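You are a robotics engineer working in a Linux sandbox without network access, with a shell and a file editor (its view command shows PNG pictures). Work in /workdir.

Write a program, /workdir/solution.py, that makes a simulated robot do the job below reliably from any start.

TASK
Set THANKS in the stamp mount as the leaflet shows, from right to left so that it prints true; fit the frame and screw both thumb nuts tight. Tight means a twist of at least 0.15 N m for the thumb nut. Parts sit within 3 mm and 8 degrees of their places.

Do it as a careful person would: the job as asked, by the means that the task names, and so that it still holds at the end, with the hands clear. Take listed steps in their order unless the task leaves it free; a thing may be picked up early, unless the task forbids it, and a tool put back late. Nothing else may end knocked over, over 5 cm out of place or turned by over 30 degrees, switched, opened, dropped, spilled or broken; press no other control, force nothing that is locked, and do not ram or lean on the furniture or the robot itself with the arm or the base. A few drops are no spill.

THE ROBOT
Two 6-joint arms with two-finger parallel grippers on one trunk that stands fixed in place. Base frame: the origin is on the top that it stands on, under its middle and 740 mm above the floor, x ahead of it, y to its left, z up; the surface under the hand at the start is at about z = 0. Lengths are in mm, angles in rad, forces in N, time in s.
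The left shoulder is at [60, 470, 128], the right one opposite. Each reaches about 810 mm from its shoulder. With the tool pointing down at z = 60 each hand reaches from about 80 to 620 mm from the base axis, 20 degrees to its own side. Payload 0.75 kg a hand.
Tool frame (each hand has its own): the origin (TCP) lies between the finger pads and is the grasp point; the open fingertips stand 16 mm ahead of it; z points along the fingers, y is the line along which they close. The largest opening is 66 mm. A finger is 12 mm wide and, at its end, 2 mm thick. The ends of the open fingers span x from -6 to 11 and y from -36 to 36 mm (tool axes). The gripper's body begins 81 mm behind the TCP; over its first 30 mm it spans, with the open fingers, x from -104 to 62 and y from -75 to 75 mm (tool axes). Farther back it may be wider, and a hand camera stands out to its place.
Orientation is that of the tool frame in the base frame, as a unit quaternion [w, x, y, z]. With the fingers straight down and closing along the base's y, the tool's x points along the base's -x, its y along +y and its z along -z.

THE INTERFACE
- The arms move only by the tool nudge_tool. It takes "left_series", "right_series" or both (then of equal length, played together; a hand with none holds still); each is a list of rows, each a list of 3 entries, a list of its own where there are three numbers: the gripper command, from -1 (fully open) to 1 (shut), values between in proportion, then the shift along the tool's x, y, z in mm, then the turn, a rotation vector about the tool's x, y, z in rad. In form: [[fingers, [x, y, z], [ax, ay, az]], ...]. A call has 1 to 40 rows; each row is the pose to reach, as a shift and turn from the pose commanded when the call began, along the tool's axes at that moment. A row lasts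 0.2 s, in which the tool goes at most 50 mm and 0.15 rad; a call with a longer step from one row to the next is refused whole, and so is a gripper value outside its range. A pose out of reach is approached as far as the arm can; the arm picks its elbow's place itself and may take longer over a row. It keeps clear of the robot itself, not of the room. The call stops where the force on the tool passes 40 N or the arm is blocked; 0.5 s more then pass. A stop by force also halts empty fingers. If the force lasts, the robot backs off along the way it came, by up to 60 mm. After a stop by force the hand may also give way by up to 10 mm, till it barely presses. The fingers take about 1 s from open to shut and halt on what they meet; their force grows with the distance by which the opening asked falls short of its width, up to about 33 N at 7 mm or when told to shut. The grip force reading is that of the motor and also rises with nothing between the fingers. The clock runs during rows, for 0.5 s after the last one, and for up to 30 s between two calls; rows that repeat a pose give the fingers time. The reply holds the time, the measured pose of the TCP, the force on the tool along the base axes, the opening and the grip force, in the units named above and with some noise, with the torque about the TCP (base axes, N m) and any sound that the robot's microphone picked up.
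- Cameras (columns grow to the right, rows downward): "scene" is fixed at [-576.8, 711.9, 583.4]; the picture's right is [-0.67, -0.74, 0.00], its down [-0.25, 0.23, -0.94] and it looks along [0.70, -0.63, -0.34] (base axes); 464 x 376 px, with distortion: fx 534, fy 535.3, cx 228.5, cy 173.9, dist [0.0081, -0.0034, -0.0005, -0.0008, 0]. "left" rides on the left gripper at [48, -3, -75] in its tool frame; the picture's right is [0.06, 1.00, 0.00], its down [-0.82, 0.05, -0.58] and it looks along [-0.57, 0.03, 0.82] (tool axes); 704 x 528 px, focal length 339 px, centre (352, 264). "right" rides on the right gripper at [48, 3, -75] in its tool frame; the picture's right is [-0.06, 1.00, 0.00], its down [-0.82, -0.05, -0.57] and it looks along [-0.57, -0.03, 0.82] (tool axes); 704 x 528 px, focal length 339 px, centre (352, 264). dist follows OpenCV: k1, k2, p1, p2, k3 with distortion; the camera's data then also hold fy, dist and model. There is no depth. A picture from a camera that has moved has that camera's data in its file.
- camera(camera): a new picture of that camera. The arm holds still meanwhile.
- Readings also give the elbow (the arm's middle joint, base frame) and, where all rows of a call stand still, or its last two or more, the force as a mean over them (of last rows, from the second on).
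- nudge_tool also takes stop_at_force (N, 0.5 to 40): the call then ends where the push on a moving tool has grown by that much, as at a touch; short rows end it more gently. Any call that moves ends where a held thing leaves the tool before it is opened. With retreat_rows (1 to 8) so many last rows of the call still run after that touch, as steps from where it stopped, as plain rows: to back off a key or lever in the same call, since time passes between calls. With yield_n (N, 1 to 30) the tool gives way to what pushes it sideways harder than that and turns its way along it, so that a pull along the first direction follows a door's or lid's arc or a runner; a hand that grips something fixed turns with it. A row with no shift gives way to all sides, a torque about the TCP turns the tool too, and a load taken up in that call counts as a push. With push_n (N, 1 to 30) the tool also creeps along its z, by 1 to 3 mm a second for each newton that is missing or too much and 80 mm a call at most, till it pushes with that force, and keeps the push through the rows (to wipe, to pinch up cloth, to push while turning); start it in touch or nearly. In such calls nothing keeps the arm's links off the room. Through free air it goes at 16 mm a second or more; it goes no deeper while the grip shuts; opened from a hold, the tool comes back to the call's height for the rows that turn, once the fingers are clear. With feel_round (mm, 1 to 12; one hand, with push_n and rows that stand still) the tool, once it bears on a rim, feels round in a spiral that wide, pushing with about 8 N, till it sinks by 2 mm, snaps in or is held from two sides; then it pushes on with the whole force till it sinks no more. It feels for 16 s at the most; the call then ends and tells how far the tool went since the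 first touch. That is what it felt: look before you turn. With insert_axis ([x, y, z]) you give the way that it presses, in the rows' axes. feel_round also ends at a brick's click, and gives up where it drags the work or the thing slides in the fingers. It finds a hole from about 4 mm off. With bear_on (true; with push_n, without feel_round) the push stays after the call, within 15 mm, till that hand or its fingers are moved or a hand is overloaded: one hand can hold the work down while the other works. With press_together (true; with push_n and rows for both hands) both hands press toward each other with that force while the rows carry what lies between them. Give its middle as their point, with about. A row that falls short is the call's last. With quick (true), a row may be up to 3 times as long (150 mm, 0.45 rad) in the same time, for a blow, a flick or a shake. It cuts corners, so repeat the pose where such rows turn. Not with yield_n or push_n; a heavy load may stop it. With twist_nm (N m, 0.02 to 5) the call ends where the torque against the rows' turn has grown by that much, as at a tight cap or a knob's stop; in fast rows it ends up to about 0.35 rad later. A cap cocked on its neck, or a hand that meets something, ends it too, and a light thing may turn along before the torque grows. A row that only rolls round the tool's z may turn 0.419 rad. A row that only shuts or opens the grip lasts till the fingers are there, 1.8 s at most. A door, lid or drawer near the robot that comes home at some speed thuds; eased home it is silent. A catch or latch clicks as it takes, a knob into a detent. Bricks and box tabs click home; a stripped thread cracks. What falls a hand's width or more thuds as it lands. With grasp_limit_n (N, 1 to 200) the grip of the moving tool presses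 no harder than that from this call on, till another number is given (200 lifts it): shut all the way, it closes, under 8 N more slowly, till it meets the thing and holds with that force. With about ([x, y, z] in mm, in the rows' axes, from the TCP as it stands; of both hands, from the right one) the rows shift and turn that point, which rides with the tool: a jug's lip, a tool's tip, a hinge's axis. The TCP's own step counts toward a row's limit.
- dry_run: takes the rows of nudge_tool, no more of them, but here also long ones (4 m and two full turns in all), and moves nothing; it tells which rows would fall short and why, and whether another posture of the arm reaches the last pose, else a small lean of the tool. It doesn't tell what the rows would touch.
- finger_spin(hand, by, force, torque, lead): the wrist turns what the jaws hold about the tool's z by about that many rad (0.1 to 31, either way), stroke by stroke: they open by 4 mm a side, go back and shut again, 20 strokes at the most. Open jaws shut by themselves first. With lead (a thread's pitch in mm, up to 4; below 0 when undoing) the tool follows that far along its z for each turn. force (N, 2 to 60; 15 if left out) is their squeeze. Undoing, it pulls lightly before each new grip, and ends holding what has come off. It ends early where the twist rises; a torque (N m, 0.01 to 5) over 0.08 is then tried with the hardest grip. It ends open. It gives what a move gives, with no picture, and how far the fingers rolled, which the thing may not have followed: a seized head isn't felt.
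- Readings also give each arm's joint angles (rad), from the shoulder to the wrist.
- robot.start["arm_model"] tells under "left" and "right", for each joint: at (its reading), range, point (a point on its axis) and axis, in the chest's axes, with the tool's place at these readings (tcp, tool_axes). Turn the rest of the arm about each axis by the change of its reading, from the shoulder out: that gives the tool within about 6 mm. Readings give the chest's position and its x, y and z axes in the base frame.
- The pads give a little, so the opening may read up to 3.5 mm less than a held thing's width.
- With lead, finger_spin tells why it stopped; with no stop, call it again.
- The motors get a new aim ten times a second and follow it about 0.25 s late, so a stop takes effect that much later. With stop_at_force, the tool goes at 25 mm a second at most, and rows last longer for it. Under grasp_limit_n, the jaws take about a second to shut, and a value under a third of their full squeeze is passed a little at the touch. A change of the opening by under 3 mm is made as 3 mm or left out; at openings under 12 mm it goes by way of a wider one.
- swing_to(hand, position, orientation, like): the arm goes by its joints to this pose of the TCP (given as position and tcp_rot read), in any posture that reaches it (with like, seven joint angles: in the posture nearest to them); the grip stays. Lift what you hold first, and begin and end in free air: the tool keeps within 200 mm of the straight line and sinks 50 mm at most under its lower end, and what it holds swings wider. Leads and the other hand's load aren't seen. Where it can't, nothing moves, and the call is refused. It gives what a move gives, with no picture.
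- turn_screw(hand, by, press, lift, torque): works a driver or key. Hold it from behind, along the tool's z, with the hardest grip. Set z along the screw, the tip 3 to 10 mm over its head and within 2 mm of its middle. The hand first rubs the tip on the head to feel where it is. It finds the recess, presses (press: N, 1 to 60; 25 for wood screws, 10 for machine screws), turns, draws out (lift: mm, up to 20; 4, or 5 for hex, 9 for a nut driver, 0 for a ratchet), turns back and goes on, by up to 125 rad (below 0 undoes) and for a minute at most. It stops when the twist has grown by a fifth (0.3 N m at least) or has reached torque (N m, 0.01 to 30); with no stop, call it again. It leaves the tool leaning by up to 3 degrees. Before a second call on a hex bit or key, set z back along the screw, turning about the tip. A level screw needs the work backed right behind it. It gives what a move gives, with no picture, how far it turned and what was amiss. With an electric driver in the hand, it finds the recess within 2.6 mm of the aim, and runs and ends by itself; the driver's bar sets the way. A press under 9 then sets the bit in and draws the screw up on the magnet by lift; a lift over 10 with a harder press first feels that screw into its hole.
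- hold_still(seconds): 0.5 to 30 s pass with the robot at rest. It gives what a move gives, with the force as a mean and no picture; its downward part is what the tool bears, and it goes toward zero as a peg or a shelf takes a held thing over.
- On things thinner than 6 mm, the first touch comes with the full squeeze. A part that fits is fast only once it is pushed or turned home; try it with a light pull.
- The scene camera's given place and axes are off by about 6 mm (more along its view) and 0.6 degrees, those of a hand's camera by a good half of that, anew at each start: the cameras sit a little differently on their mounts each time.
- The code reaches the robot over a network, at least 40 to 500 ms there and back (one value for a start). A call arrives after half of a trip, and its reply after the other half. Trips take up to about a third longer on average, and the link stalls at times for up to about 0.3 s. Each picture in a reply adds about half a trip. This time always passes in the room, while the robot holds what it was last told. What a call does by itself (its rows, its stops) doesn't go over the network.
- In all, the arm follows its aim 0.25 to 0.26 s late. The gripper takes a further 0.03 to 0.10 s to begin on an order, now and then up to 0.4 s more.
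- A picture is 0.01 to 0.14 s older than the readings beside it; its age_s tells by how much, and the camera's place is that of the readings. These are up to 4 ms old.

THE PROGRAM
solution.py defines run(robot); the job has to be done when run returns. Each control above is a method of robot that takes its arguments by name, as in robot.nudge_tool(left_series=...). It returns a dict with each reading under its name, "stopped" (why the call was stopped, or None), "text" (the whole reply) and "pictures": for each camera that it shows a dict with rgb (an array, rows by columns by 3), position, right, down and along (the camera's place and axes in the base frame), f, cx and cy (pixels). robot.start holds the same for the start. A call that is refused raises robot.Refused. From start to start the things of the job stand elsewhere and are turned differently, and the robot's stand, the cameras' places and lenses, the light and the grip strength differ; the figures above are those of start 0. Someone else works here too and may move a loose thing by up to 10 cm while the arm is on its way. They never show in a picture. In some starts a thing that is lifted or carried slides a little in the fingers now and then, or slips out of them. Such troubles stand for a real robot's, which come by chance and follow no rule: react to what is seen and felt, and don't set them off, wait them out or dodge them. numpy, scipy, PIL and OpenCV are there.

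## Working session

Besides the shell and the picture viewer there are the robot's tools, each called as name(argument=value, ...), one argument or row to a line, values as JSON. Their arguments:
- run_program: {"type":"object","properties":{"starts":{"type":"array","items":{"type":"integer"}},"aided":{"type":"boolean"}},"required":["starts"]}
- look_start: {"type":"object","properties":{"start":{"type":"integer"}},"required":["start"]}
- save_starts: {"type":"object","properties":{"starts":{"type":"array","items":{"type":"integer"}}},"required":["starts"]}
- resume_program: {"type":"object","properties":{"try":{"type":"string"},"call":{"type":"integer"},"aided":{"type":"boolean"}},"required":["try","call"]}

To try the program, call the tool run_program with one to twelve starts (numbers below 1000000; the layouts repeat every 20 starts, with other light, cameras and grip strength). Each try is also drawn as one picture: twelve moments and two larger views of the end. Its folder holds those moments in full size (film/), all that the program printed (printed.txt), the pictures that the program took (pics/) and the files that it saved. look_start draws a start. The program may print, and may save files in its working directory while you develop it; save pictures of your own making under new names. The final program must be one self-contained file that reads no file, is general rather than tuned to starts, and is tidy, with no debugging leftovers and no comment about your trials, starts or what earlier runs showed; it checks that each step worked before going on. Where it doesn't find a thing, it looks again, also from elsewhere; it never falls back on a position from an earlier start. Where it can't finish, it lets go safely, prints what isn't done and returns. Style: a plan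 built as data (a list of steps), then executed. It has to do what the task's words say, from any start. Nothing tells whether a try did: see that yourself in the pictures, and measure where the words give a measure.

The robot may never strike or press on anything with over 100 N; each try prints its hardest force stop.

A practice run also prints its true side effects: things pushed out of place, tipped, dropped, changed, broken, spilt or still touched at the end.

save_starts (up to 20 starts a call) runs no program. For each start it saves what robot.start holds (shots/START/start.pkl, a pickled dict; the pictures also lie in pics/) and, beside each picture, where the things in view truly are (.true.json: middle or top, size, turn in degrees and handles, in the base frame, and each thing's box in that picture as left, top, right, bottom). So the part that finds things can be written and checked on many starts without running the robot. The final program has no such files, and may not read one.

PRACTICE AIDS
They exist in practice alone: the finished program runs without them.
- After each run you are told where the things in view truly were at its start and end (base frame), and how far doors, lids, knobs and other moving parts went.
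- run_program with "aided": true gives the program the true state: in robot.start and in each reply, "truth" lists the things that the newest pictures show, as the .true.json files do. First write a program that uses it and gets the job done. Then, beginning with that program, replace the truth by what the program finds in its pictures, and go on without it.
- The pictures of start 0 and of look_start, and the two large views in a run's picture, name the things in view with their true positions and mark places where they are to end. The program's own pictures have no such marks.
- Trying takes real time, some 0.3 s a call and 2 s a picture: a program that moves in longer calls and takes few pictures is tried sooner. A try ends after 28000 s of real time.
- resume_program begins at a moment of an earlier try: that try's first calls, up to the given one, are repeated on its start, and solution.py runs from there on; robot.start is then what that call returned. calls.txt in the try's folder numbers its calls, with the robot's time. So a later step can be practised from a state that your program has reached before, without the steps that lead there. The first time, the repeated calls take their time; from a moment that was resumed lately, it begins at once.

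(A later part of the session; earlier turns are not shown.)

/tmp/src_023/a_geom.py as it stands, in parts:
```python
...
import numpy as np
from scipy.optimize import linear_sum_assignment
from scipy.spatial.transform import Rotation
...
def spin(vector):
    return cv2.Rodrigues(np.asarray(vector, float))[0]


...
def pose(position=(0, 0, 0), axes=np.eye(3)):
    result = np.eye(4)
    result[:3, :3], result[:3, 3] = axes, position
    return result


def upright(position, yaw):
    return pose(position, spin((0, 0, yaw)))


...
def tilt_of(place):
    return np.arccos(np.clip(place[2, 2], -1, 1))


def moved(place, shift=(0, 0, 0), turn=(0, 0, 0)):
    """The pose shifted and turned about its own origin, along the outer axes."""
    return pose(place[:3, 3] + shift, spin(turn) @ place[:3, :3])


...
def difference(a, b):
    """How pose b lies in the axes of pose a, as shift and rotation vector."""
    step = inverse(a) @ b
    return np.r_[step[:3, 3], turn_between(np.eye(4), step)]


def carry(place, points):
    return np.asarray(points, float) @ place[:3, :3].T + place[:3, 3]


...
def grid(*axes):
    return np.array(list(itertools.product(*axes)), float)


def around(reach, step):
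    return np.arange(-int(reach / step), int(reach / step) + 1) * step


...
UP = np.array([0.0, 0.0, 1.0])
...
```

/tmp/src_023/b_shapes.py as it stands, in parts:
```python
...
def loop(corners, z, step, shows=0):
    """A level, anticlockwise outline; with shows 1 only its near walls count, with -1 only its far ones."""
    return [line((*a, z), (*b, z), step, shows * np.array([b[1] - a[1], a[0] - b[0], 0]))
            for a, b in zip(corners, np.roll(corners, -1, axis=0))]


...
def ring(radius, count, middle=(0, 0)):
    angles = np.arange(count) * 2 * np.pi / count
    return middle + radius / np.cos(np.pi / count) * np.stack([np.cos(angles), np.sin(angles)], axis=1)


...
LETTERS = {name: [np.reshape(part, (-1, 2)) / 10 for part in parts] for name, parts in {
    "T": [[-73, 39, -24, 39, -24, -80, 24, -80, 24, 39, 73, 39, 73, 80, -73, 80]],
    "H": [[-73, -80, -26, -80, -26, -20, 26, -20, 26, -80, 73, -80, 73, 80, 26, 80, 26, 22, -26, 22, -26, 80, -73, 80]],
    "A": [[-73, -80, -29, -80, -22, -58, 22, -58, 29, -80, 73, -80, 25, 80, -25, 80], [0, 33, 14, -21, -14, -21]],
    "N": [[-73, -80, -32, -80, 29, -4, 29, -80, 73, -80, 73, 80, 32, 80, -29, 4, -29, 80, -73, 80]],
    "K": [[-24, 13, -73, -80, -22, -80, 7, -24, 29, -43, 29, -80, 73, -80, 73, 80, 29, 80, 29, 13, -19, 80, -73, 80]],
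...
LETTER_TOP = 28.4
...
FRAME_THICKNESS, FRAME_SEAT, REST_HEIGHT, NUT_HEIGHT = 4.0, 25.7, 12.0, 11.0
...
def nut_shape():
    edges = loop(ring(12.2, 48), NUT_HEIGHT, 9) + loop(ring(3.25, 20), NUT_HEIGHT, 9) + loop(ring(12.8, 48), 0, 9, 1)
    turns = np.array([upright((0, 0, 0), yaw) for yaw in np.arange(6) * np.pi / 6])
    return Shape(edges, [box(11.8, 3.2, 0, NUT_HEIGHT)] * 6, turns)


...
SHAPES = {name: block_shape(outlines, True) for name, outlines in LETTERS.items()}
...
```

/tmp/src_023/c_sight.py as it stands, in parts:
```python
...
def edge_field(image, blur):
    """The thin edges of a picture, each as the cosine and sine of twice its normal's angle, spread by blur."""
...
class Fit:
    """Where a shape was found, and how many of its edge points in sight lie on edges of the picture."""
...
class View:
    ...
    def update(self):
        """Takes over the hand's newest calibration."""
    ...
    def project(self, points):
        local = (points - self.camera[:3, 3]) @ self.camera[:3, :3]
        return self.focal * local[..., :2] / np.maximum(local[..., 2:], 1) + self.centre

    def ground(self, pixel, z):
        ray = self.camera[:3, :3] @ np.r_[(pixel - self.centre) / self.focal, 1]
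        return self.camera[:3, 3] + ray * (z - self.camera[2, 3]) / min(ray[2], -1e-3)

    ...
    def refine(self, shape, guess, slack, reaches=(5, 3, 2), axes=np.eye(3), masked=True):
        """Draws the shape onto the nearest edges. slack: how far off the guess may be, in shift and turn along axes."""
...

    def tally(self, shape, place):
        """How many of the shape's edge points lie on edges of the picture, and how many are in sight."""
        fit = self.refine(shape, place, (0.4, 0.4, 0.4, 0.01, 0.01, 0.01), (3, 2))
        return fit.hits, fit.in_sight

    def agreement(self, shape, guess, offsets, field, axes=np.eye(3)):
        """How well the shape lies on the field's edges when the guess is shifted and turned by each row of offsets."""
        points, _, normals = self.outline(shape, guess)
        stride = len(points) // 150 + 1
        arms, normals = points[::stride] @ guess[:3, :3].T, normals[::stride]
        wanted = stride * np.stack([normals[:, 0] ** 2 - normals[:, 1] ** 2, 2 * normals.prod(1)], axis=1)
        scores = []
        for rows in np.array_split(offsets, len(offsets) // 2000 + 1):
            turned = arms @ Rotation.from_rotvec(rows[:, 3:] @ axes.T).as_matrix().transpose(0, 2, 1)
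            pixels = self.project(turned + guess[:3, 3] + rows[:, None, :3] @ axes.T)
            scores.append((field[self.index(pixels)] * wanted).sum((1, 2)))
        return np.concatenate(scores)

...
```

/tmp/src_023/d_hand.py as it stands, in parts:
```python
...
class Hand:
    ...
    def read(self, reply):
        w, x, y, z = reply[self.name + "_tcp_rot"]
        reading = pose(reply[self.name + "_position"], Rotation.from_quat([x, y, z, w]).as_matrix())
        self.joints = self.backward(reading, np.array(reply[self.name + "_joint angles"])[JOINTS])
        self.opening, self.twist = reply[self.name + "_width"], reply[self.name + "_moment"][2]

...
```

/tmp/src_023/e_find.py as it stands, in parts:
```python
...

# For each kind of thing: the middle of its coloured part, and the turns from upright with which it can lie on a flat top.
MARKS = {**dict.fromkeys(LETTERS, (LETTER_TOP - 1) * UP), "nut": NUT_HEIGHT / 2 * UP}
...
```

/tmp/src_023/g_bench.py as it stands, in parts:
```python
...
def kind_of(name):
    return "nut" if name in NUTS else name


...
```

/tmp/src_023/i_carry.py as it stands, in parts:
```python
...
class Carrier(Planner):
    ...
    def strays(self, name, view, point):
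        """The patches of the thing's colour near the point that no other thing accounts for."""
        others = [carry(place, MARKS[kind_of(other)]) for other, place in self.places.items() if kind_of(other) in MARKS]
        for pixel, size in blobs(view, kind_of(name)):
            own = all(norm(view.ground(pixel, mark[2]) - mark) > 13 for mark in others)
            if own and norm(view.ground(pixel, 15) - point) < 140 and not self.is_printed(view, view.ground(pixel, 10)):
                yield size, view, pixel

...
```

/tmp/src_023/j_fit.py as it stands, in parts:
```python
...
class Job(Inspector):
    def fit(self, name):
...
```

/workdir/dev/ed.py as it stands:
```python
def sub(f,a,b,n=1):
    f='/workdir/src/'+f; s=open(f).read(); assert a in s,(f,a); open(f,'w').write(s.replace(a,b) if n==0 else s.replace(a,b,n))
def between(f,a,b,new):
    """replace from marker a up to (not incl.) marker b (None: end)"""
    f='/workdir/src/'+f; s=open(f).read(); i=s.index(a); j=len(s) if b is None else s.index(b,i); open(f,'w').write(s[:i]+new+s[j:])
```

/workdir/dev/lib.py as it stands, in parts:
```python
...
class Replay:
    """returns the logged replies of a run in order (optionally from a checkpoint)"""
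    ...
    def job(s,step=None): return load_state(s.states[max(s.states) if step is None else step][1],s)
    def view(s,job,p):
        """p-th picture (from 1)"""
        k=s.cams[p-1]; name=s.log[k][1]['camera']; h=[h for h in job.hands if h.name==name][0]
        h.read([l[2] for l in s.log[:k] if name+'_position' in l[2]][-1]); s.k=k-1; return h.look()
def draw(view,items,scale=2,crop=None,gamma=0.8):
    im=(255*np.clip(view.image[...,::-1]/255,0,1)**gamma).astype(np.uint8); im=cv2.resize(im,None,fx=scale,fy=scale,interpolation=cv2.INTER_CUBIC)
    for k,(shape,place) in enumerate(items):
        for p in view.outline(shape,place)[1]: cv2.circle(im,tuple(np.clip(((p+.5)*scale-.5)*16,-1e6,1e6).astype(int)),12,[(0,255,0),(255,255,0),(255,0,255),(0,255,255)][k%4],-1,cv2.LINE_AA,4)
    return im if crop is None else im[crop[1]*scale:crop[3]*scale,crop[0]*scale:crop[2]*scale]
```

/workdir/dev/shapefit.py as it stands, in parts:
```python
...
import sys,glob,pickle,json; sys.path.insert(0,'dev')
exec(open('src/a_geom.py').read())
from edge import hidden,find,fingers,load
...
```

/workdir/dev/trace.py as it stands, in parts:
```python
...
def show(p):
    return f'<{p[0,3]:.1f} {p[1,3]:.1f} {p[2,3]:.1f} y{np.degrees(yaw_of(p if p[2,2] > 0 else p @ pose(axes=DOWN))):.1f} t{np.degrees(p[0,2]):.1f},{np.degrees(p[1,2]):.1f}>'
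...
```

```bash
cd /workdir; cat > /tmp/e.py <<'EOF'
exec(open('/workdir/dev/ed.py').read())
between('e_find.py','# For each kind of thing: the middle of its coloured',None,'''# For each kind of thing: the middle of its coloured part, and the turns from upright with which it may have fallen.
MARKS = {**dict.fromkeys(LETTERS, (LETTER_TOP - 1) * UP), "nut": NUT_HEIGHT / 2 * UP}
TILTS = np.array([-1.85, -1.57, -1.25, -0.85, -0.42, 0.42, 0.85, 1.25, 1.57, 1.85])
LIES = dict.fromkeys(LETTERS, np.vstack([grid([0], [0, *TILTS], [0]), grid(TILTS, [0], [0])]))
LIES.update(nut=grid([0], (0, 0.35, 0.7, 1.1, np.pi / 2), [0]))


def fit_to_all(shape, place, views):
    """The mean of the places at which the views show the shape; they disagree by some mm, but little in turn."""
    for turning, reaches in ((0.1, (9, 6, 4)), (0.06, (6, 4, 3)), (0.04, (5, 3, 2)), (0.01, (5, 3, 2, 2))):
        fits = [view.refine(shape, place, (2.5, 2.5, 1.5, turning, turning, turning), reaches) for view in views]
        step = np.average([difference(place, fit.place) for fit in fits], axis=0, weights=[fit.hits + 1 for fit in fits])
        place = place @ pose(step[:3], spin(step[3:]))
    return Fit(place, sum(fit.hits for fit in fits), sum(fit.in_sight for fit in fits), None)


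def find_fallen(kind, views, seen_in, pixel):
    """Fits the thing to all views, lying in any way and at any height, with its coloured part at that pixel of one."""
    shape, fields = SHAPES[kind], [edge_field(view.image, 2.5) * view.free[..., None] for view in views]
    middle, square, guesses = seen_in.ground(pixel, 20), grid(around(8, 2), around(8, 2), [0]), []
    for lie, yaw in itertools.product(LIES[kind], np.arange(24) * np.pi / 12):
        guess = upright(middle, yaw) @ pose(axes=spin(lie)) @ pose(-MARKS[kind])
        lowest = middle[2] - carry(guess, shape.points)[:, 2].min()
        shifts = np.vstack([seen_in.ground(pixel, lowest + z) - middle + square for z in range(0, 52, 4)])
        maps = [view.agreement(shape, guess, np.c_[shifts, shifts * 0], field) for view, field in zip(views, fields)]
        scores = sum(each + 3 * maximum_filter(each.reshape(-1, 9, 9), (1, 3, 3)).ravel() for each in maps)
        guesses.append((scores.max(), moved(guess, shifts[scores.argmax()])))
    guesses.sort(key=lambda guess: -guess[0])
    return max((fit_to_all(shape, place, views) for _, place in guesses[:30]), key=lambda fit: fit.hits * fit.share)
''')
sub('a_geom.py','from scipy.optimize','from scipy.ndimage import maximum_filter\nfrom scipy.optimize')
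between('c_sight.py','    def tally','    def agreement','')
sub('b_shapes.py','''    turns = np.array([upright''','''    edges += [(points, tangents, sides - UP) for points, tangents, sides in loop(ring(12.8, 48), 0, 9) + loop(ring(3.25, 20), 0, 9)]
    turns = np.array([upright''')
EOF
python3 /tmp/e.py; grep -h -A4 "fallen" runs/023_start{302,303,304,309,312,316}/notes.txt | grep -E "fallen|spot|take" | cut -c1-150; cat > dev/t_fallen.py <<'EOF'
exec(open('dev/lib.py').read())
import time,sys
rows=[]
for n,step,name,ps in eval(sys.argv[1]):
    r=Replay(n); job=r.job(step); vs=[r.view(job,p) for p in ps]
    pt=job.traces.get(name); pt=job.places.pop(name)[:3,3] if pt is None else pt
    st=[s for v in vs for s in job.strays(name,v,pt)]; kind=kind_of(name)
    _,v,px=max(st,key=lambda s:s[0]); t=time.time(); f=find_fallen(kind,vs,v,px)
    print(n,len(st),show(f.place),carry(f.place,14*UP),f'tilt {np.degrees(tilt_of(f.place)):.0f}',f.hits,round(f.share,2),round(time.time()-t))
    ims=[]
    for v in vs:
        g=v.refine(SHAPES[kind],f.place,(2.5,2.5,1.5,.01,.01,.01),(5,3,2,2))
        x,y=v.project(carry(f.place,14*UP)).astype(int); x=np.clip(x,60,644); y=np.clip(y,45,483); ims.append(draw(v,[(SHAPES[kind],g.place)],3,(x-60,y-45,x+60,y+45)))
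    rows.append(np.hstack(ims+[ims[0]*0]*(3-len(ims))))
cv2.imwrite('/tmp/v.png',np.vstack(rows))
EOF
python3 dev/t_fallen.py "[('23/305',7,'S',(39,40,41)),('23/318',3,'T',(21,22,23)),('23/300',2,'T',(16,17,18)),('23/306',2,'T',(16,17,18))]"
```

```text
[182 p43 345s] fallen N 3 2 <335.7 -80.1 46.7 y94.4 t1.3,0.0> 419 0.76 [336.02 -80.09  60.66] ['336,-75,61/96/0']
[186 p44 361s] spot N <335.6 -79.5 46.3 y94.9 t-0.1,0.4> 172 0.98 True ['336,-75,61/96/0']
[189 p44 367s] take N (-0.8 -0.3 -0.3 | -0.1 0.1 0.1) 20.80 23.90
[49 p18 86s] fallen T 3 1 <246.0 137.7 8.3 y44.1 t-42.5,-38.3> 234 0.60 [235.56 128.39   7.7 ] ['233,131,9/-137/90']
[54 p19 105s] spot T <246.3 137.9 10.1 y42.8 t-42.0,-38.9> 148 0.97 True ['233,131,9/-137/90']
[57 p19 110s] take T (1.0 -0.3 0.2 | -0.1 0.2 0.3) 20.90 32.80
[251 p59 427s] fallen first nut 3 3 <334.2 21.9 37.1 y165.2 t0.9,-0.2> 191 0.71 [334.39  21.87  51.06] ['279,246,6/130/0', '336,21,41/-160/0']
[72 p22 122s] fallen H 3 4 <218.0 -195.1 16.6 y-90.1 t55.9,-2.2> 209 0.66 [ 231.63 -195.62   13.52] ['230,-195,13/86/104']
[76 p23 143s] spot H <217.4 -193.9 16.4 y-93.7 t55.5,-4.1> 122 0.81 True ['230,-195,13/86/104']
[79 p23 148s] take H (-0.3 0.1 -1.2 | 0.1 0.2 -0.1) 17.80 25.90
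[305 p70 537s] fallen first nut 3 3 <150.4 -155.5 0.2 y-29.9 t0.5,1.1> 234 0.98 [ 150.51 -155.22   14.2 ] ['295,106,6/61/0', '148,-155,6/179/0']
[308 p71 547s] spot first nut <150.5 -154.6 0.3 y-0.0 t0.0,0.0> 76 0.87 True ['295,106,6/61/0', '148,-155,6/179/0']
[311 p71 552s] take first nut (-0.4 0.3 -0.6 | -0.1 0.1 -0.1) 25.00 25.80
[437 p81 857s] fallen second nut 3 3 <251.6 81.8 8.7 y133.0 t-39.0,42.0> 152 0.79 [242.12  92.02   8.52] ['246,86,13/45/90', '336,22,35/-80/0']
[442 p82 877s] spot second nut <252.0 83.8 11.6 y135.3 t-40.8,40.2> 61 0.69 True ['246,86,13/45/90', '336,22,35/-80/0']
[445 p82 882s] take second nut (-0.0 -0.2 -0.3 | 0.0 -0.1 -0.1) 24.40 26.20
[103 p30 185s] fallen H 3 3 <285.6 -182.2 22.7 y-83.8 t-11.1,-1.3> 307 0.56 [ 282.88 -182.52   36.46] ['285,-184,36/96/18']
[106 p31 199s] spot H <285.6 -181.3 24.5 y-85.8 t-11.5,-0.8> 104 0.58 True ['285,-184,36/96/18']
[109 p31 204s] take H (0.3 -0.8 -1.0 | -0.2 -0.0 0.2) 21.00 32.70
23/305 1 <240.3 -332.1 9.4 y48.5 t-37.8,-42.9> [ 231.08 -342.61   10.16] tilt 87 298 0.71 36
23/318 1 <374.8 -178.1 12.0 y-123.6 t31.9,46.8> [ 382.61 -166.7     9.75] tilt 99 213 0.55 29
23/300 3 <243.7 -61.8 12.8 y-0.8 t-45.1,0.8> [232.7  -61.59  21.41] tilt 52 387 0.81 29
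23/306 1 <457.7 -21.4 9.8 y-69.2 t20.1,-53.7> [462.59 -34.5    9.85] tilt 90 259 0.73 32
```

View /tmp/v.png

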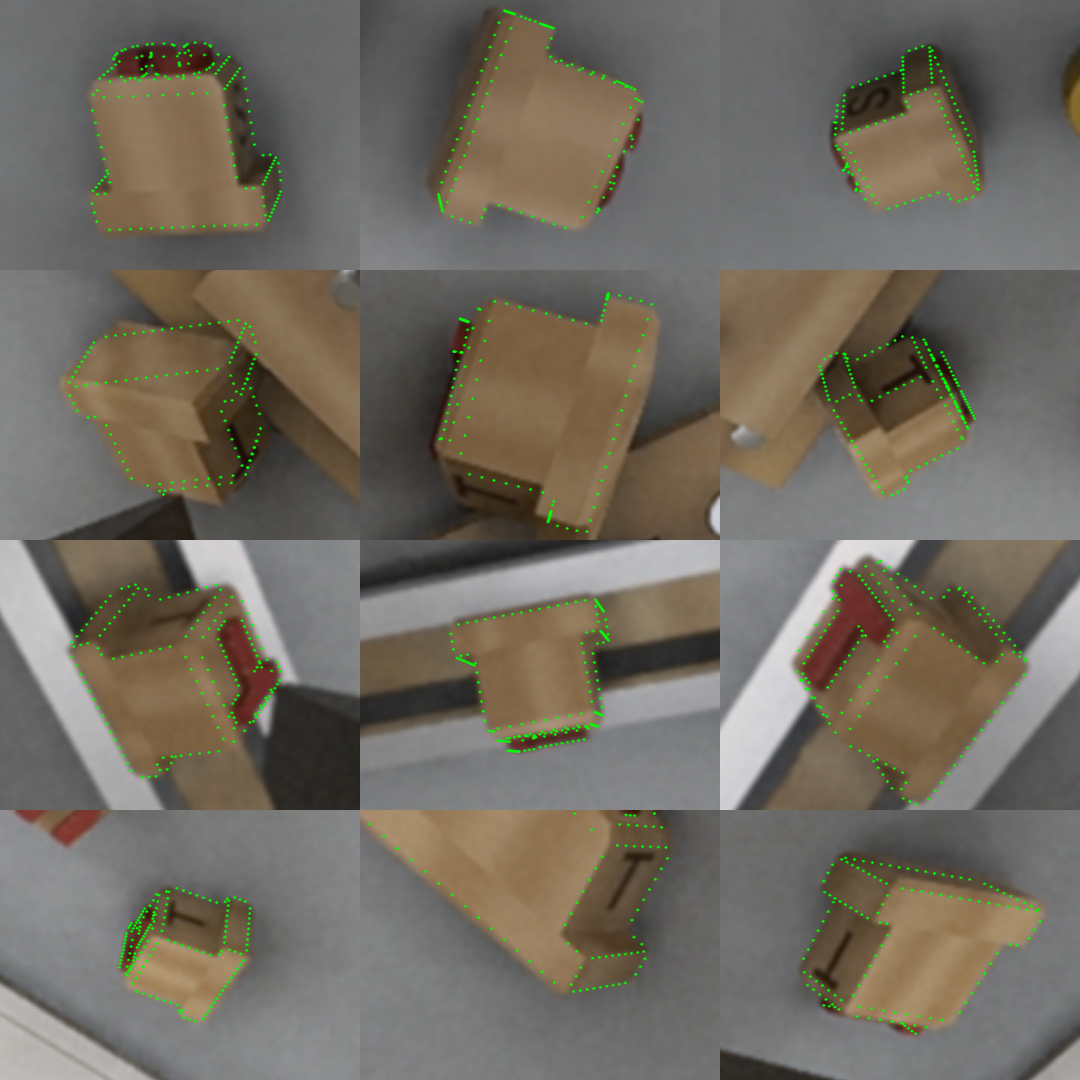

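```bash
cd /workdir; ls; wc -l src/*; cat dev/build.py
```

```text
dev
pics
runs
shots
solution.py
src
start0
   91 src/a_geom.py
  151 src/b_shapes.py
  151 src/c_sight.py
  219 src/d_hand.py
  120 src/e_find.py
  152 src/f_calibrate.py
  155 src/g_bench.py
  151 src/h_plan.py
  204 src/i_carry.py
  271 src/j_fit.py
   14 src/z_run.py
 1679 total
"""build.py [--final] [--last N] [--resume RUN STEP] [--extra file]"""
import glob,argparse,pickle,base64,zlib,re
a=argparse.ArgumentParser(); a.add_argument('--final',action='store_true'); a.add_argument('--last',type=int); a.add_argument('--resume',nargs=2); a.add_argument('--extra'); a.add_argument('-o',default='/workdir/solution.py'); a=a.parse_args()
s=''.join(open(f).read() for f in sorted(glob.glob('/workdir/src/[a-z]_*.py')))
if a.final:
    s=''.join(l for l in s.splitlines(True) if not l.rstrip().endswith('#dev'))
else:
    st,first,call='',0,0
    if a.resume:
        n,_,st=a.resume[0].partition('/'); d=glob.glob(f'/workdir/runs/{int(n):03d}_start{st or chr(42)}')[0]; first=int(a.resume[1]); call,blob=pickle.load(open(d+'/log.pkl','rb'))[1][first]
        st=base64.b64encode(zlib.compress(blob)).decode(); print('resume',d.split('/')[-1],'call',call)
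    s+=open('/workdir/dev/trace.py').read()+f'\nSTATE,FIRST,LAST,CALL0={st!r},{first},{a.last},{call}\nEXTRA={(open(a.extra).read() if a.extra else "")!r}\n'
open(a.o,'w').write(s); compile(s,'s','exec'); print(len(s.splitlines()),'lines')
```

```bash
cd /workdir; cat src/a_geom.py src/b_shapes.py src/c_sight.py
```

```text
import itertools
from collections import Counter
from contextlib import suppress

import cv2
import numpy as np
from scipy.ndimage import maximum_filter
from scipy.optimize import linear_sum_assignment
from scipy.spatial.transform import Rotation


class Trouble(Exception):
    """A step did not go as it should."""


# ---------------------------------------------------------------- geometry (mm, rad, 4 x 4 poses)

def spin(vector):
    return cv2.Rodrigues(np.asarray(vector, float))[0]


def turn_between(a, b):
    """The rotation vector that takes the axes of pose a to those of pose b."""
    return Rotation.from_matrix(b[:3, :3] @ a[:3, :3].T).as_rotvec()


def pose(position=(0, 0, 0), axes=np.eye(3)):
    result = np.eye(4)
    result[:3, :3], result[:3, 3] = axes, position
    return result


def upright(position, yaw):
    return pose(position, spin((0, 0, yaw)))


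def yaw_of(place):
    return np.arctan2(place[1, 0] - place[0, 1], place[0, 0] + place[1, 1])


def tilt_of(place):
    return np.arccos(np.clip(place[2, 2], -1, 1))


def moved(place, shift=(0, 0, 0), turn=(0, 0, 0)):
    """The pose shifted and turned about its own origin, along the outer axes."""
    return pose(place[:3, 3] + shift, spin(turn) @ place[:3, :3])


def raised(place, height):
    return moved(place, (0, 0, height))


def at_height(place, z):
    return raised(place, z - place[2, 3])


def apart(a, b):
    return norm(a[:2, 3] - b[:2, 3])


def pointing_down(position, yaw):
    return pose(position, spin((0, 0, yaw)) @ DOWN)


def difference(a, b):
    """How pose b lies in the axes of pose a, as shift and rotation vector."""
    step = inverse(a) @ b
    return np.r_[step[:3, 3], turn_between(np.eye(4), step)]


def carry(place, points):
    return np.asarray(points, float) @ place[:3, :3].T + place[:3, 3]


def unit(vectors):
    return vectors / np.maximum(np.linalg.norm(vectors, axis=-1, keepdims=True), 1e-9)


def grid(*axes):
    return np.array(list(itertools.product(*axes)), float)


def around(reach, step):
    return np.arange(-int(reach / step), int(reach / step) + 1) * step


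inverse, norm = np.linalg.inv, np.linalg.norm
DOWN = np.diag([-1.0, 1.0, -1.0])
UP = np.array([0.0, 0.0, 1.0])
STILL = np.eye(4)


# ---------------------------------------------------------------- the things, as edges that a camera can see

def line(a, b, step, side=(0, 0, 0)):
    """Points along an edge, with its direction and the side from which it shows (zero: any)."""
    a, b = np.array(a, float), np.array(b, float)
    count = max(1, int(norm(b - a) / step))
    points = a + np.arange(1, count + 1)[:, None] / (count + 1) * (b - a)
    return points, np.tile(unit(b - a), (count, 1)), np.tile(np.array(side, float), (count, 1))


def loop(corners, z, step, shows=0):
    """A level, anticlockwise outline; with shows 1 only its near walls count, with -1 only its far ones."""
    return [line((*a, z), (*b, z), step, shows * np.array([b[1] - a[1], a[0] - b[0], 0]))
            for a, b in zip(corners, np.roll(corners, -1, axis=0))]


def oblong(x, y):
    return np.array([(-x, -y), (x, -y), (x, y), (-x, y)])


def ring(radius, count, middle=(0, 0)):
    angles = np.arange(count) * 2 * np.pi / count
    return middle + radius / np.cos(np.pi / count) * np.stack([np.cos(angles), np.sin(angles)], axis=1)


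def posts(corners, low, high, step):
    return [line((*corner, low), (*corner, high), step) for corner in corners]


def box(x, y, low, high):
    return (-x, -y, low), (x, y, high)


class Shape:
    """Edges in a thing's own axes, and the solid boxes that hide some of them, each with its pose."""

    def __init__(self, edges, solids=(), poses=None):
        self.points, self.tangents, self.sides = (np.vstack(part) for part in zip(*edges))
        self.solids = np.array(solids, float).reshape(-1, 2, 3)
        self.poses = np.tile(STILL, (len(self.solids), 1, 1)) if poses is None else poses

    def shown(self, eye):
        return ((self.sides * (eye - self.points)).sum(1) >= 0) & ~self.hides(self.points, eye, -0.1)

    def hides(self, points, eye, margin):
        local = (np.vstack([eye, points]) - self.poses[:, None, :3, 3]) @ self.poses[:, :3, :3]
        points, rays = local[:, 1:], local[:, :1] - local[:, 1:] + 1e-6
        a = (self.solids[:, :1] - margin - points) / rays
        b = (self.solids[:, 1:] + margin - points) / rays
        enter, leave = np.minimum(a, b).max(2), np.maximum(a, b).min(2)
        return ((enter < leave) & (leave > 0) & (enter < 1)).any(0)


def joined(parts):
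    """One shape made of several, each with its place."""
    edges = [(carry(place, shape.points), shape.tangents @ place[:3, :3].T, shape.sides @ place[:3, :3].T)
             for shape, place in parts]
    return Shape(edges, np.vstack([shape.solids for shape, _ in parts]),
                 np.vstack([place @ shape.poses for shape, place in parts]))


# Outlines of the raised letters as seen from above, in tenths of a mm; a letter's top points along its block's y.
LETTERS = {name: [np.reshape(part, (-1, 2)) / 10 for part in parts] for name, parts in {
    "T": [[-73, 39, -24, 39, -24, -80, 24, -80, 24, 39, 73, 39, 73, 80, -73, 80]],
    "H": [[-73, -80, -26, -80, -26, -20, 26, -20, 26, -80, 73, -80, 73, 80, 26, 80, 26, 22, -26, 22, -26, 80, -73, 80]],
    "A": [[-73, -80, -29, -80, -22, -58, 22, -58, 29, -80, 73, -80, 25, 80, -25, 80], [0, 33, 14, -21, -14, -21]],
    "N": [[-73, -80, -32, -80, 29, -4, 29, -80, 73, -80, 73, 80, 32, 80, -29, 4, -29, 80, -73, 80]],
    "K": [[-24, 13, -73, -80, -22, -80, 7, -24, 29, -43, 29, -80, 73, -80, 73, 80, 29, 80, 29, 13, -19, 80, -73, 80]],
    "S": [[40, 73, 5, 80, -22, 78, -50, 68, -64, 52, -69, 29, -27, 27, -14, 41, 6, 44, 20, 36, 6, 25, -44, 12,
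           -66, -3, -73, -27, -66, -53, -48, -72, -15, -80, 20, -79, 48, -71, 66, -53, 73, -26, 29, -23, 17, -38,
           -6, -43, -23, -33, -10, -23, 38, -11, 61, 3, 70, 25, 64, 54]],
    "O": [[-22, 79, -50, 66, -67, 41, -73, 0, -67, -41, -50, -66, -22, -79, 22, -79, 50, -66, 67, -41, 73, 0,
           67, 41, 50, 66, 22, 79], [0, 43, 16, 38, 27, 20, 27, -20, 16, -38, 0, -43, -16, -38, -27, -20, -27, 20, -16, 38]],
    "U": [[-73, 80, -73, -25, -61, -58, -38, -74, 0, -81, 38, -74, 61, -58, 73, -25, 73, 80, 26, 80, 26, -22,
           17, -36, 0, -42, -17, -36, -26, -22, -26, 80]],
}.items()}
LETTER_TOP = 28.4
BLOCK_WIDTH = 19.0
MOUNT_TOP, RECESS_FLOOR, RECESS_END = 25.2, 17.7, 57.9
STUD_Y, STUD_TOP = 92.0, 40.1
FRAME_THICKNESS, FRAME_SEAT, REST_HEIGHT, NUT_HEIGHT = 4.0, 25.7, 12.0, 11.0
LEAFLET_HALF, LEAFLET_LEAN, LEAFLET_DEPTH = 210.0, 0.565, 195.0
NUT_SEAT = FRAME_SEAT + FRAME_THICKNESS


def block_shape(outlines, with_wood):
    foot, body, edges = oblong(9.5, 15), oblong(9.5, 11), []
    for outline in outlines:
        edges += loop(outline, LETTER_TOP, 1.3, -1) + loop(outline, 26, 1.3, 1)
    if with_wood:
        edges += loop(foot, 1.6, 2) + loop(foot, 8, 2)[::2] + loop(body, 23.8, 2.5) + loop(oblong(8.5, 9.7), 26, 2.5)
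        edges += posts(foot, 1.6, 8, 2) + posts(body, 8, 23.8, 2)
        edges += [line((*a, 8), (*b, 8), 1.5) for a, b in zip(foot, body)]
    return Shape(edges, [box(9.5, 15, 1.6, 8), box(9.5, 11, 1.6, 23.8), box(8.5, 9.7, 1.6, 26)])


def walls(outer, inner, low, high):
    """The four solid boxes round an oblong opening."""
    (x, y), (u, v) = outer, inner
    return [((-x, -y, low), (-u, y, high)), ((u, -y, low), (x, y, high)),
            ((-x, -y, low), (x, -v, high)), ((-x, v, low), (x, y, high))]


def mount_shape(with_plate):
    edges = loop(oblong(25, 108), MOUNT_TOP, 3) + loop(oblong(15.5, RECESS_END), MOUNT_TOP, 2.5)
    for y in (-STUD_Y, STUD_Y):
        edges += loop(ring(2.45, 12, (0, y)), STUD_TOP, 9)
    solids = [box(40, 133, 0, 9.4), box(25, 108, 0, RECESS_FLOOR), *walls((25, 108), (15.5, RECESS_END), 0, MOUNT_TOP)]
    if with_plate:
        edges += loop(oblong(40, 133), 9.4, 4) + loop(oblong(40, 133), 0, 6)
        for screw in oblong(25, 121):
            edges += loop(ring(3.6, 8, screw), 10.4, 9)
    return Shape(edges, solids)


def frame_shape():
    top = FRAME_THICKNESS
    edges = loop(oblong(21, 106), top, 3) + loop(oblong(11.8, 58.2), top, 3) + loop(oblong(21, 106), 0, 6, 1)
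    for y in (-STUD_Y, STUD_Y):
        edges += loop(ring(3.4, 12, (0, y)), top, 9)
    return Shape(edges, walls((21, 106), (11.8, 58.2), 0, top - 0.3))


def nut_shape():
    edges = loop(ring(12.2, 48), NUT_HEIGHT, 9) + loop(ring(3.25, 20), NUT_HEIGHT, 9) + loop(ring(12.8, 48), 0, 9, 1)
    edges += [(points, tangents, sides - UP) for points, tangents, sides in loop(ring(12.8, 48), 0, 9) + loop(ring(3.25, 20), 0, 9)]
    turns = np.array([upright((0, 0, 0), yaw) for yaw in np.arange(6) * np.pi / 6])
    return Shape(edges, [box(11.8, 3.2, 0, NUT_HEIGHT)] * 6, turns)


def leaflet_shape():
    left, right, up = np.array([(0, LEAFLET_HALF, 0), (0, -LEAFLET_HALF, 0), (120 * LEAFLET_LEAN, 0, 120)])
    return Shape([line(left, right, 8), line(left, left + up, 3), line(right, right + up, 3)])


def finger_shape(opening):
    """The straight edges of both fingers' silhouettes, in the tool's axes."""
    edges = [((-2.0, 0, 14.7), (-23.0, 5.9, -42.4)), ((-0.9, -0.15, 15.87), (7.2, -0.05, 16.24)),
             ((8.6, 2.6, 14.7), (16.0, 19.4, -23.1))]
    return Shape([line(*(np.add(ends, (0, opening / 2, 0)) * (1, side, 1)), step)
                  for side in (-1, 1) for ends, step in zip(edges, (1.7, 0.8, 1.4))])


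FINGER_HULLS = [[(-1.5, 0, 16), (8.3, 0, 16.3), (8.4, 2.4, 15.5), (17.5, 22.7, -30.5), (17.5, 4.9, -30.5),
                 (-27, 7, -53), (-27, 45, -53)],
                [(26, 16, -39), (26, 70, -39), (-10, 16, -60), (-10, 70, -60)]]
SHAPES = {name: block_shape(outlines, True) for name, outlines in LETTERS.items()}
SHAPES.update(frame=frame_shape(), nut=nut_shape(), mount=mount_shape(True), body=mount_shape(False))
FITTED_SHAPES = {**SHAPES, **{name: block_shape(outlines, False) for name, outlines in LETTERS.items()}}


# ---------------------------------------------------------------- fitting shapes to pictures

def solve(residuals, start, rounds, robust=0, scale=1.0):
    """Gauss-Newton steps; the first robust residuals lose weight beyond scale. Gives the solution and its information."""
    x = np.array(start, float)
    for _ in range(rounds):
        r = residuals(x)
        jacobian = np.stack([(residuals(x + 1e-5 * e) - r) / 1e-5 for e in np.eye(len(x))], axis=1)
        weights = np.r_[1 / (1 + (r[:robust] / scale) ** 2), np.ones(len(r) - robust)]
        information = jacobian.T @ (weights[:, None] * jacobian)
        x -= np.linalg.solve(information, jacobian.T @ (weights * r))
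    return x, information


def sample(image, pixels):
    pixels = pixels.astype(np.float32)
    return cv2.remap(image, pixels[..., 0], pixels[..., 1], cv2.INTER_CUBIC, borderMode=cv2.BORDER_REPLICATE)


def edge_field(image, blur):
    """The thin edges of a picture, each as the cosine and sine of twice its normal's angle, spread by blur."""
    gx, gy = (cv2.Sobel(image, cv2.CV_32F, *order) for order in ((1, 0), (0, 1)))
    strongest = (gx ** 2 + gy ** 2).argmax(2)[..., None]
    light = cv2.GaussianBlur(image.mean(2), (0, 0), 2) + 20
    gx, gy = (np.take_along_axis(g, strongest, 2)[..., 0] / light for g in (gx, gy))
    edges = cv2.Canny((gx * 1000).astype(np.int16), (gy * 1000).astype(np.int16), 120, 240, L2gradient=True) > 0
    angle = 2 * np.arctan2(gy, gx)
    return cv2.GaussianBlur(np.dstack([np.cos(angle), np.sin(angle)]) * edges[..., None], (0, 0), blur) * blur * 2.5


class Fit:
    """Where a shape was found, and how many of its edge points in sight lie on edges of the picture."""

    def __init__(self, place, hits, in_sight, information):
        self.place, self.hits, self.in_sight, self.information = place, hits, in_sight, information
        self.share = hits / max(in_sight, 1)

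    def sound(self, share=0.6, hits=30):
        return self.share >= share and self.hits >= hits


class View:
    """One picture of a hand's camera, and the joints with which it was taken."""

    def __init__(self, hand, picture, joints, opening):
        self.hand, self.joints, self.opening = hand, joints, opening
        self.image = cv2.GaussianBlur(picture["rgb"].astype(np.float32) * hand.white, (0, 0), 0.7)
        self.focal, self.centre = picture["f"], np.array([picture["cx"], picture["cy"]]) - 0.5
        self.covers = []
        self.update()

    def update(self):
        """Takes over the hand's newest calibration."""
        self.tool = self.hand.true_pose(self.joints)
        self.camera = self.tool @ self.hand.eye
        fingers = np.zeros(self.image.shape[:2], np.uint8)
        for side, hull in itertools.product((-1, 1), FINGER_HULLS):
            corners = self.project(carry(self.tool, np.add(hull, (0, self.opening / 2, 0)) * (1, side, 1)))
            cv2.fillConvexPoly(fingers, cv2.convexHull(corners.round().astype(np.int32)), 1)
        self.free = cv2.dilate(fingers, np.ones((7, 7), np.uint8)) == 0
        self.free[:3] = self.free[-3:] = self.free[:, :3] = self.free[:, -3:] = False

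    def project(self, points):
        local = (points - self.camera[:3, 3]) @ self.camera[:3, :3]
        return self.focal * local[..., :2] / np.maximum(local[..., 2:], 1) + self.centre

    def ground(self, pixel, z):
        ray = self.camera[:3, :3] @ np.r_[(pixel - self.centre) / self.focal, 1]
        return self.camera[:3, 3] + ray * (z - self.camera[2, 3]) / min(ray[2], -1e-3)

    def index(self, pixels):
        limit = np.array(self.free.shape[::-1]) - 1
        whole = np.clip(pixels.round(), 0, limit).astype(int)
        return whole[..., 1], whole[..., 0]

    def sees(self, points):
        return self.free[self.index(self.project(points))]

    def shown_size(self, shape, place):
        """How much of the shape is in sight, and how near."""
        return self.sees(carry(place, shape.points)).mean() ** 2 / norm(place[:3, 3] - self.camera[:3, 3])

    def outline(self, shape, place):
        """The shape's points that face the camera and that no other thing hides, with their pixels and normals."""
        eye = self.camera[:3, 3]
        shown = shape.shown(carry(inverse(place), eye))
        for cover, where in self.covers:
            if cover is not shape:
                shown &= ~cover.hides(carry(inverse(where) @ place, shape.points), carry(inverse(where), eye), 0.8)
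        points = shape.points[shown]
        pixels = self.project(carry(place, points))
        along = unit(self.project(carry(place, points + 0.1 * shape.tangents[shown])) - pixels)
        return points, pixels, along[:, ::-1] * (1, -1)

    def nearest_edges(self, pixels, normals, reach):
        """How far along each normal the best edge lies, and whether there is one."""
        steps = np.arange(-reach - 1, reach + 1.01, 0.5)
        across = pixels[:, None] + steps[:, None] * normals[:, None]
        along = (normals[:, ::-1] * (1, -1))[:, None]
        profile = sum(sample(self.image, across + k * along) for k in (-1.5, 0, 1.5)) / 3
        slope = norm(profile[:, 2:] - profile[:, :-2], axis=2) / (profile.mean((1, 2))[:, None] + 20)
        before, here, after = slope[:, :-2], slope[:, 1:-1], slope[:, 2:]
        steps = steps[2:-2]
        merit = here * (here >= np.maximum(before, after)) * (here > 0.03) * np.exp(-(steps / reach) ** 2)
        best = np.arange(len(pixels)), merit.argmax(1)
        bend = np.minimum(before[best] - 2 * here[best] + after[best], -1e-9)
        return steps[best[1]] + 0.25 * (before[best] - after[best]) / bend, merit[best] > 0

    def refine(self, shape, guess, slack, reaches=(5, 3, 2), axes=np.eye(3), masked=True):
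        """Draws the shape onto the nearest edges. slack: how far off the guess may be, in shift and turn along axes."""
        def placed(x):
            return moved(guess, axes @ x[:3], axes @ x[3:])

        x = np.zeros(6)
        for reach in reaches:
            points, pixels, normals = self.outline(shape, placed(x))
            inside = self.free[self.index(pixels)] if masked else (abs(pixels - self.centre) < self.centre - 3).all(1)
            if inside.sum() < 12:
                return Fit(guess, 0, 0, None)
            offsets, found = self.nearest_edges(pixels[inside], normals[inside], reach)
            points, pixels, normals = (part[inside][found] for part in (points, pixels, normals))
            targets = pixels + offsets[found, None] * normals

            def misses(x):
                return ((self.project(carry(placed(x), points)) - targets) * normals).sum(1)

            noise = 0.3 * reach
            x, information = solve(lambda x: np.r_[misses(x) / noise, x / slack], x, 2, len(points), 0.7)
        return Fit(placed(x), int((abs(misses(x)) < 0.7).sum()), int(inside.sum()), information)

    def agreement(self, shape, guess, offsets, field, axes=np.eye(3)):
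        """How well the shape lies on the field's edges when the guess is shifted and turned by each row of offsets."""
        points, _, normals = self.outline(shape, guess)
        stride = len(points) // 150 + 1
        arms, normals = points[::stride] @ guess[:3, :3].T, normals[::stride]
        wanted = stride * np.stack([normals[:, 0] ** 2 - normals[:, 1] ** 2, 2 * normals.prod(1)], axis=1)
        scores = []
        for rows in np.array_split(offsets, len(offsets) // 2000 + 1):
            turned = arms @ Rotation.from_rotvec(rows[:, 3:] @ axes.T).as_matrix().transpose(0, 2, 1)
            pixels = self.project(turned + guess[:3, 3] + rows[:, None, :3] @ axes.T)
            scores.append((field[self.index(pixels)] * wanted).sum((1, 2)))
        return np.concatenate(scores)

    def search(self, shape, guess, offsets, blur, slack, axes=np.eye(3)):
        """Tries the guess at each row of offsets, refines the most promising, and gives the best."""
        scores = self.agreement(shape, guess, offsets, edge_field(self.image, blur) * self.free[..., None], axes)
        starts = [guess] + [moved(guess, axes @ row[:3], axes @ row[3:]) for row in offsets[np.argsort(-scores)[:6]]]
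        fits = [self.refine(shape, start, slack, (2 * blur + 1, blur + 1, 2, 2), axes) for start in starts]
        return max(fits, key=lambda fit: fit.hits * (1 - 0.005 * norm((fit.place - guess)[:3, 3])))
```

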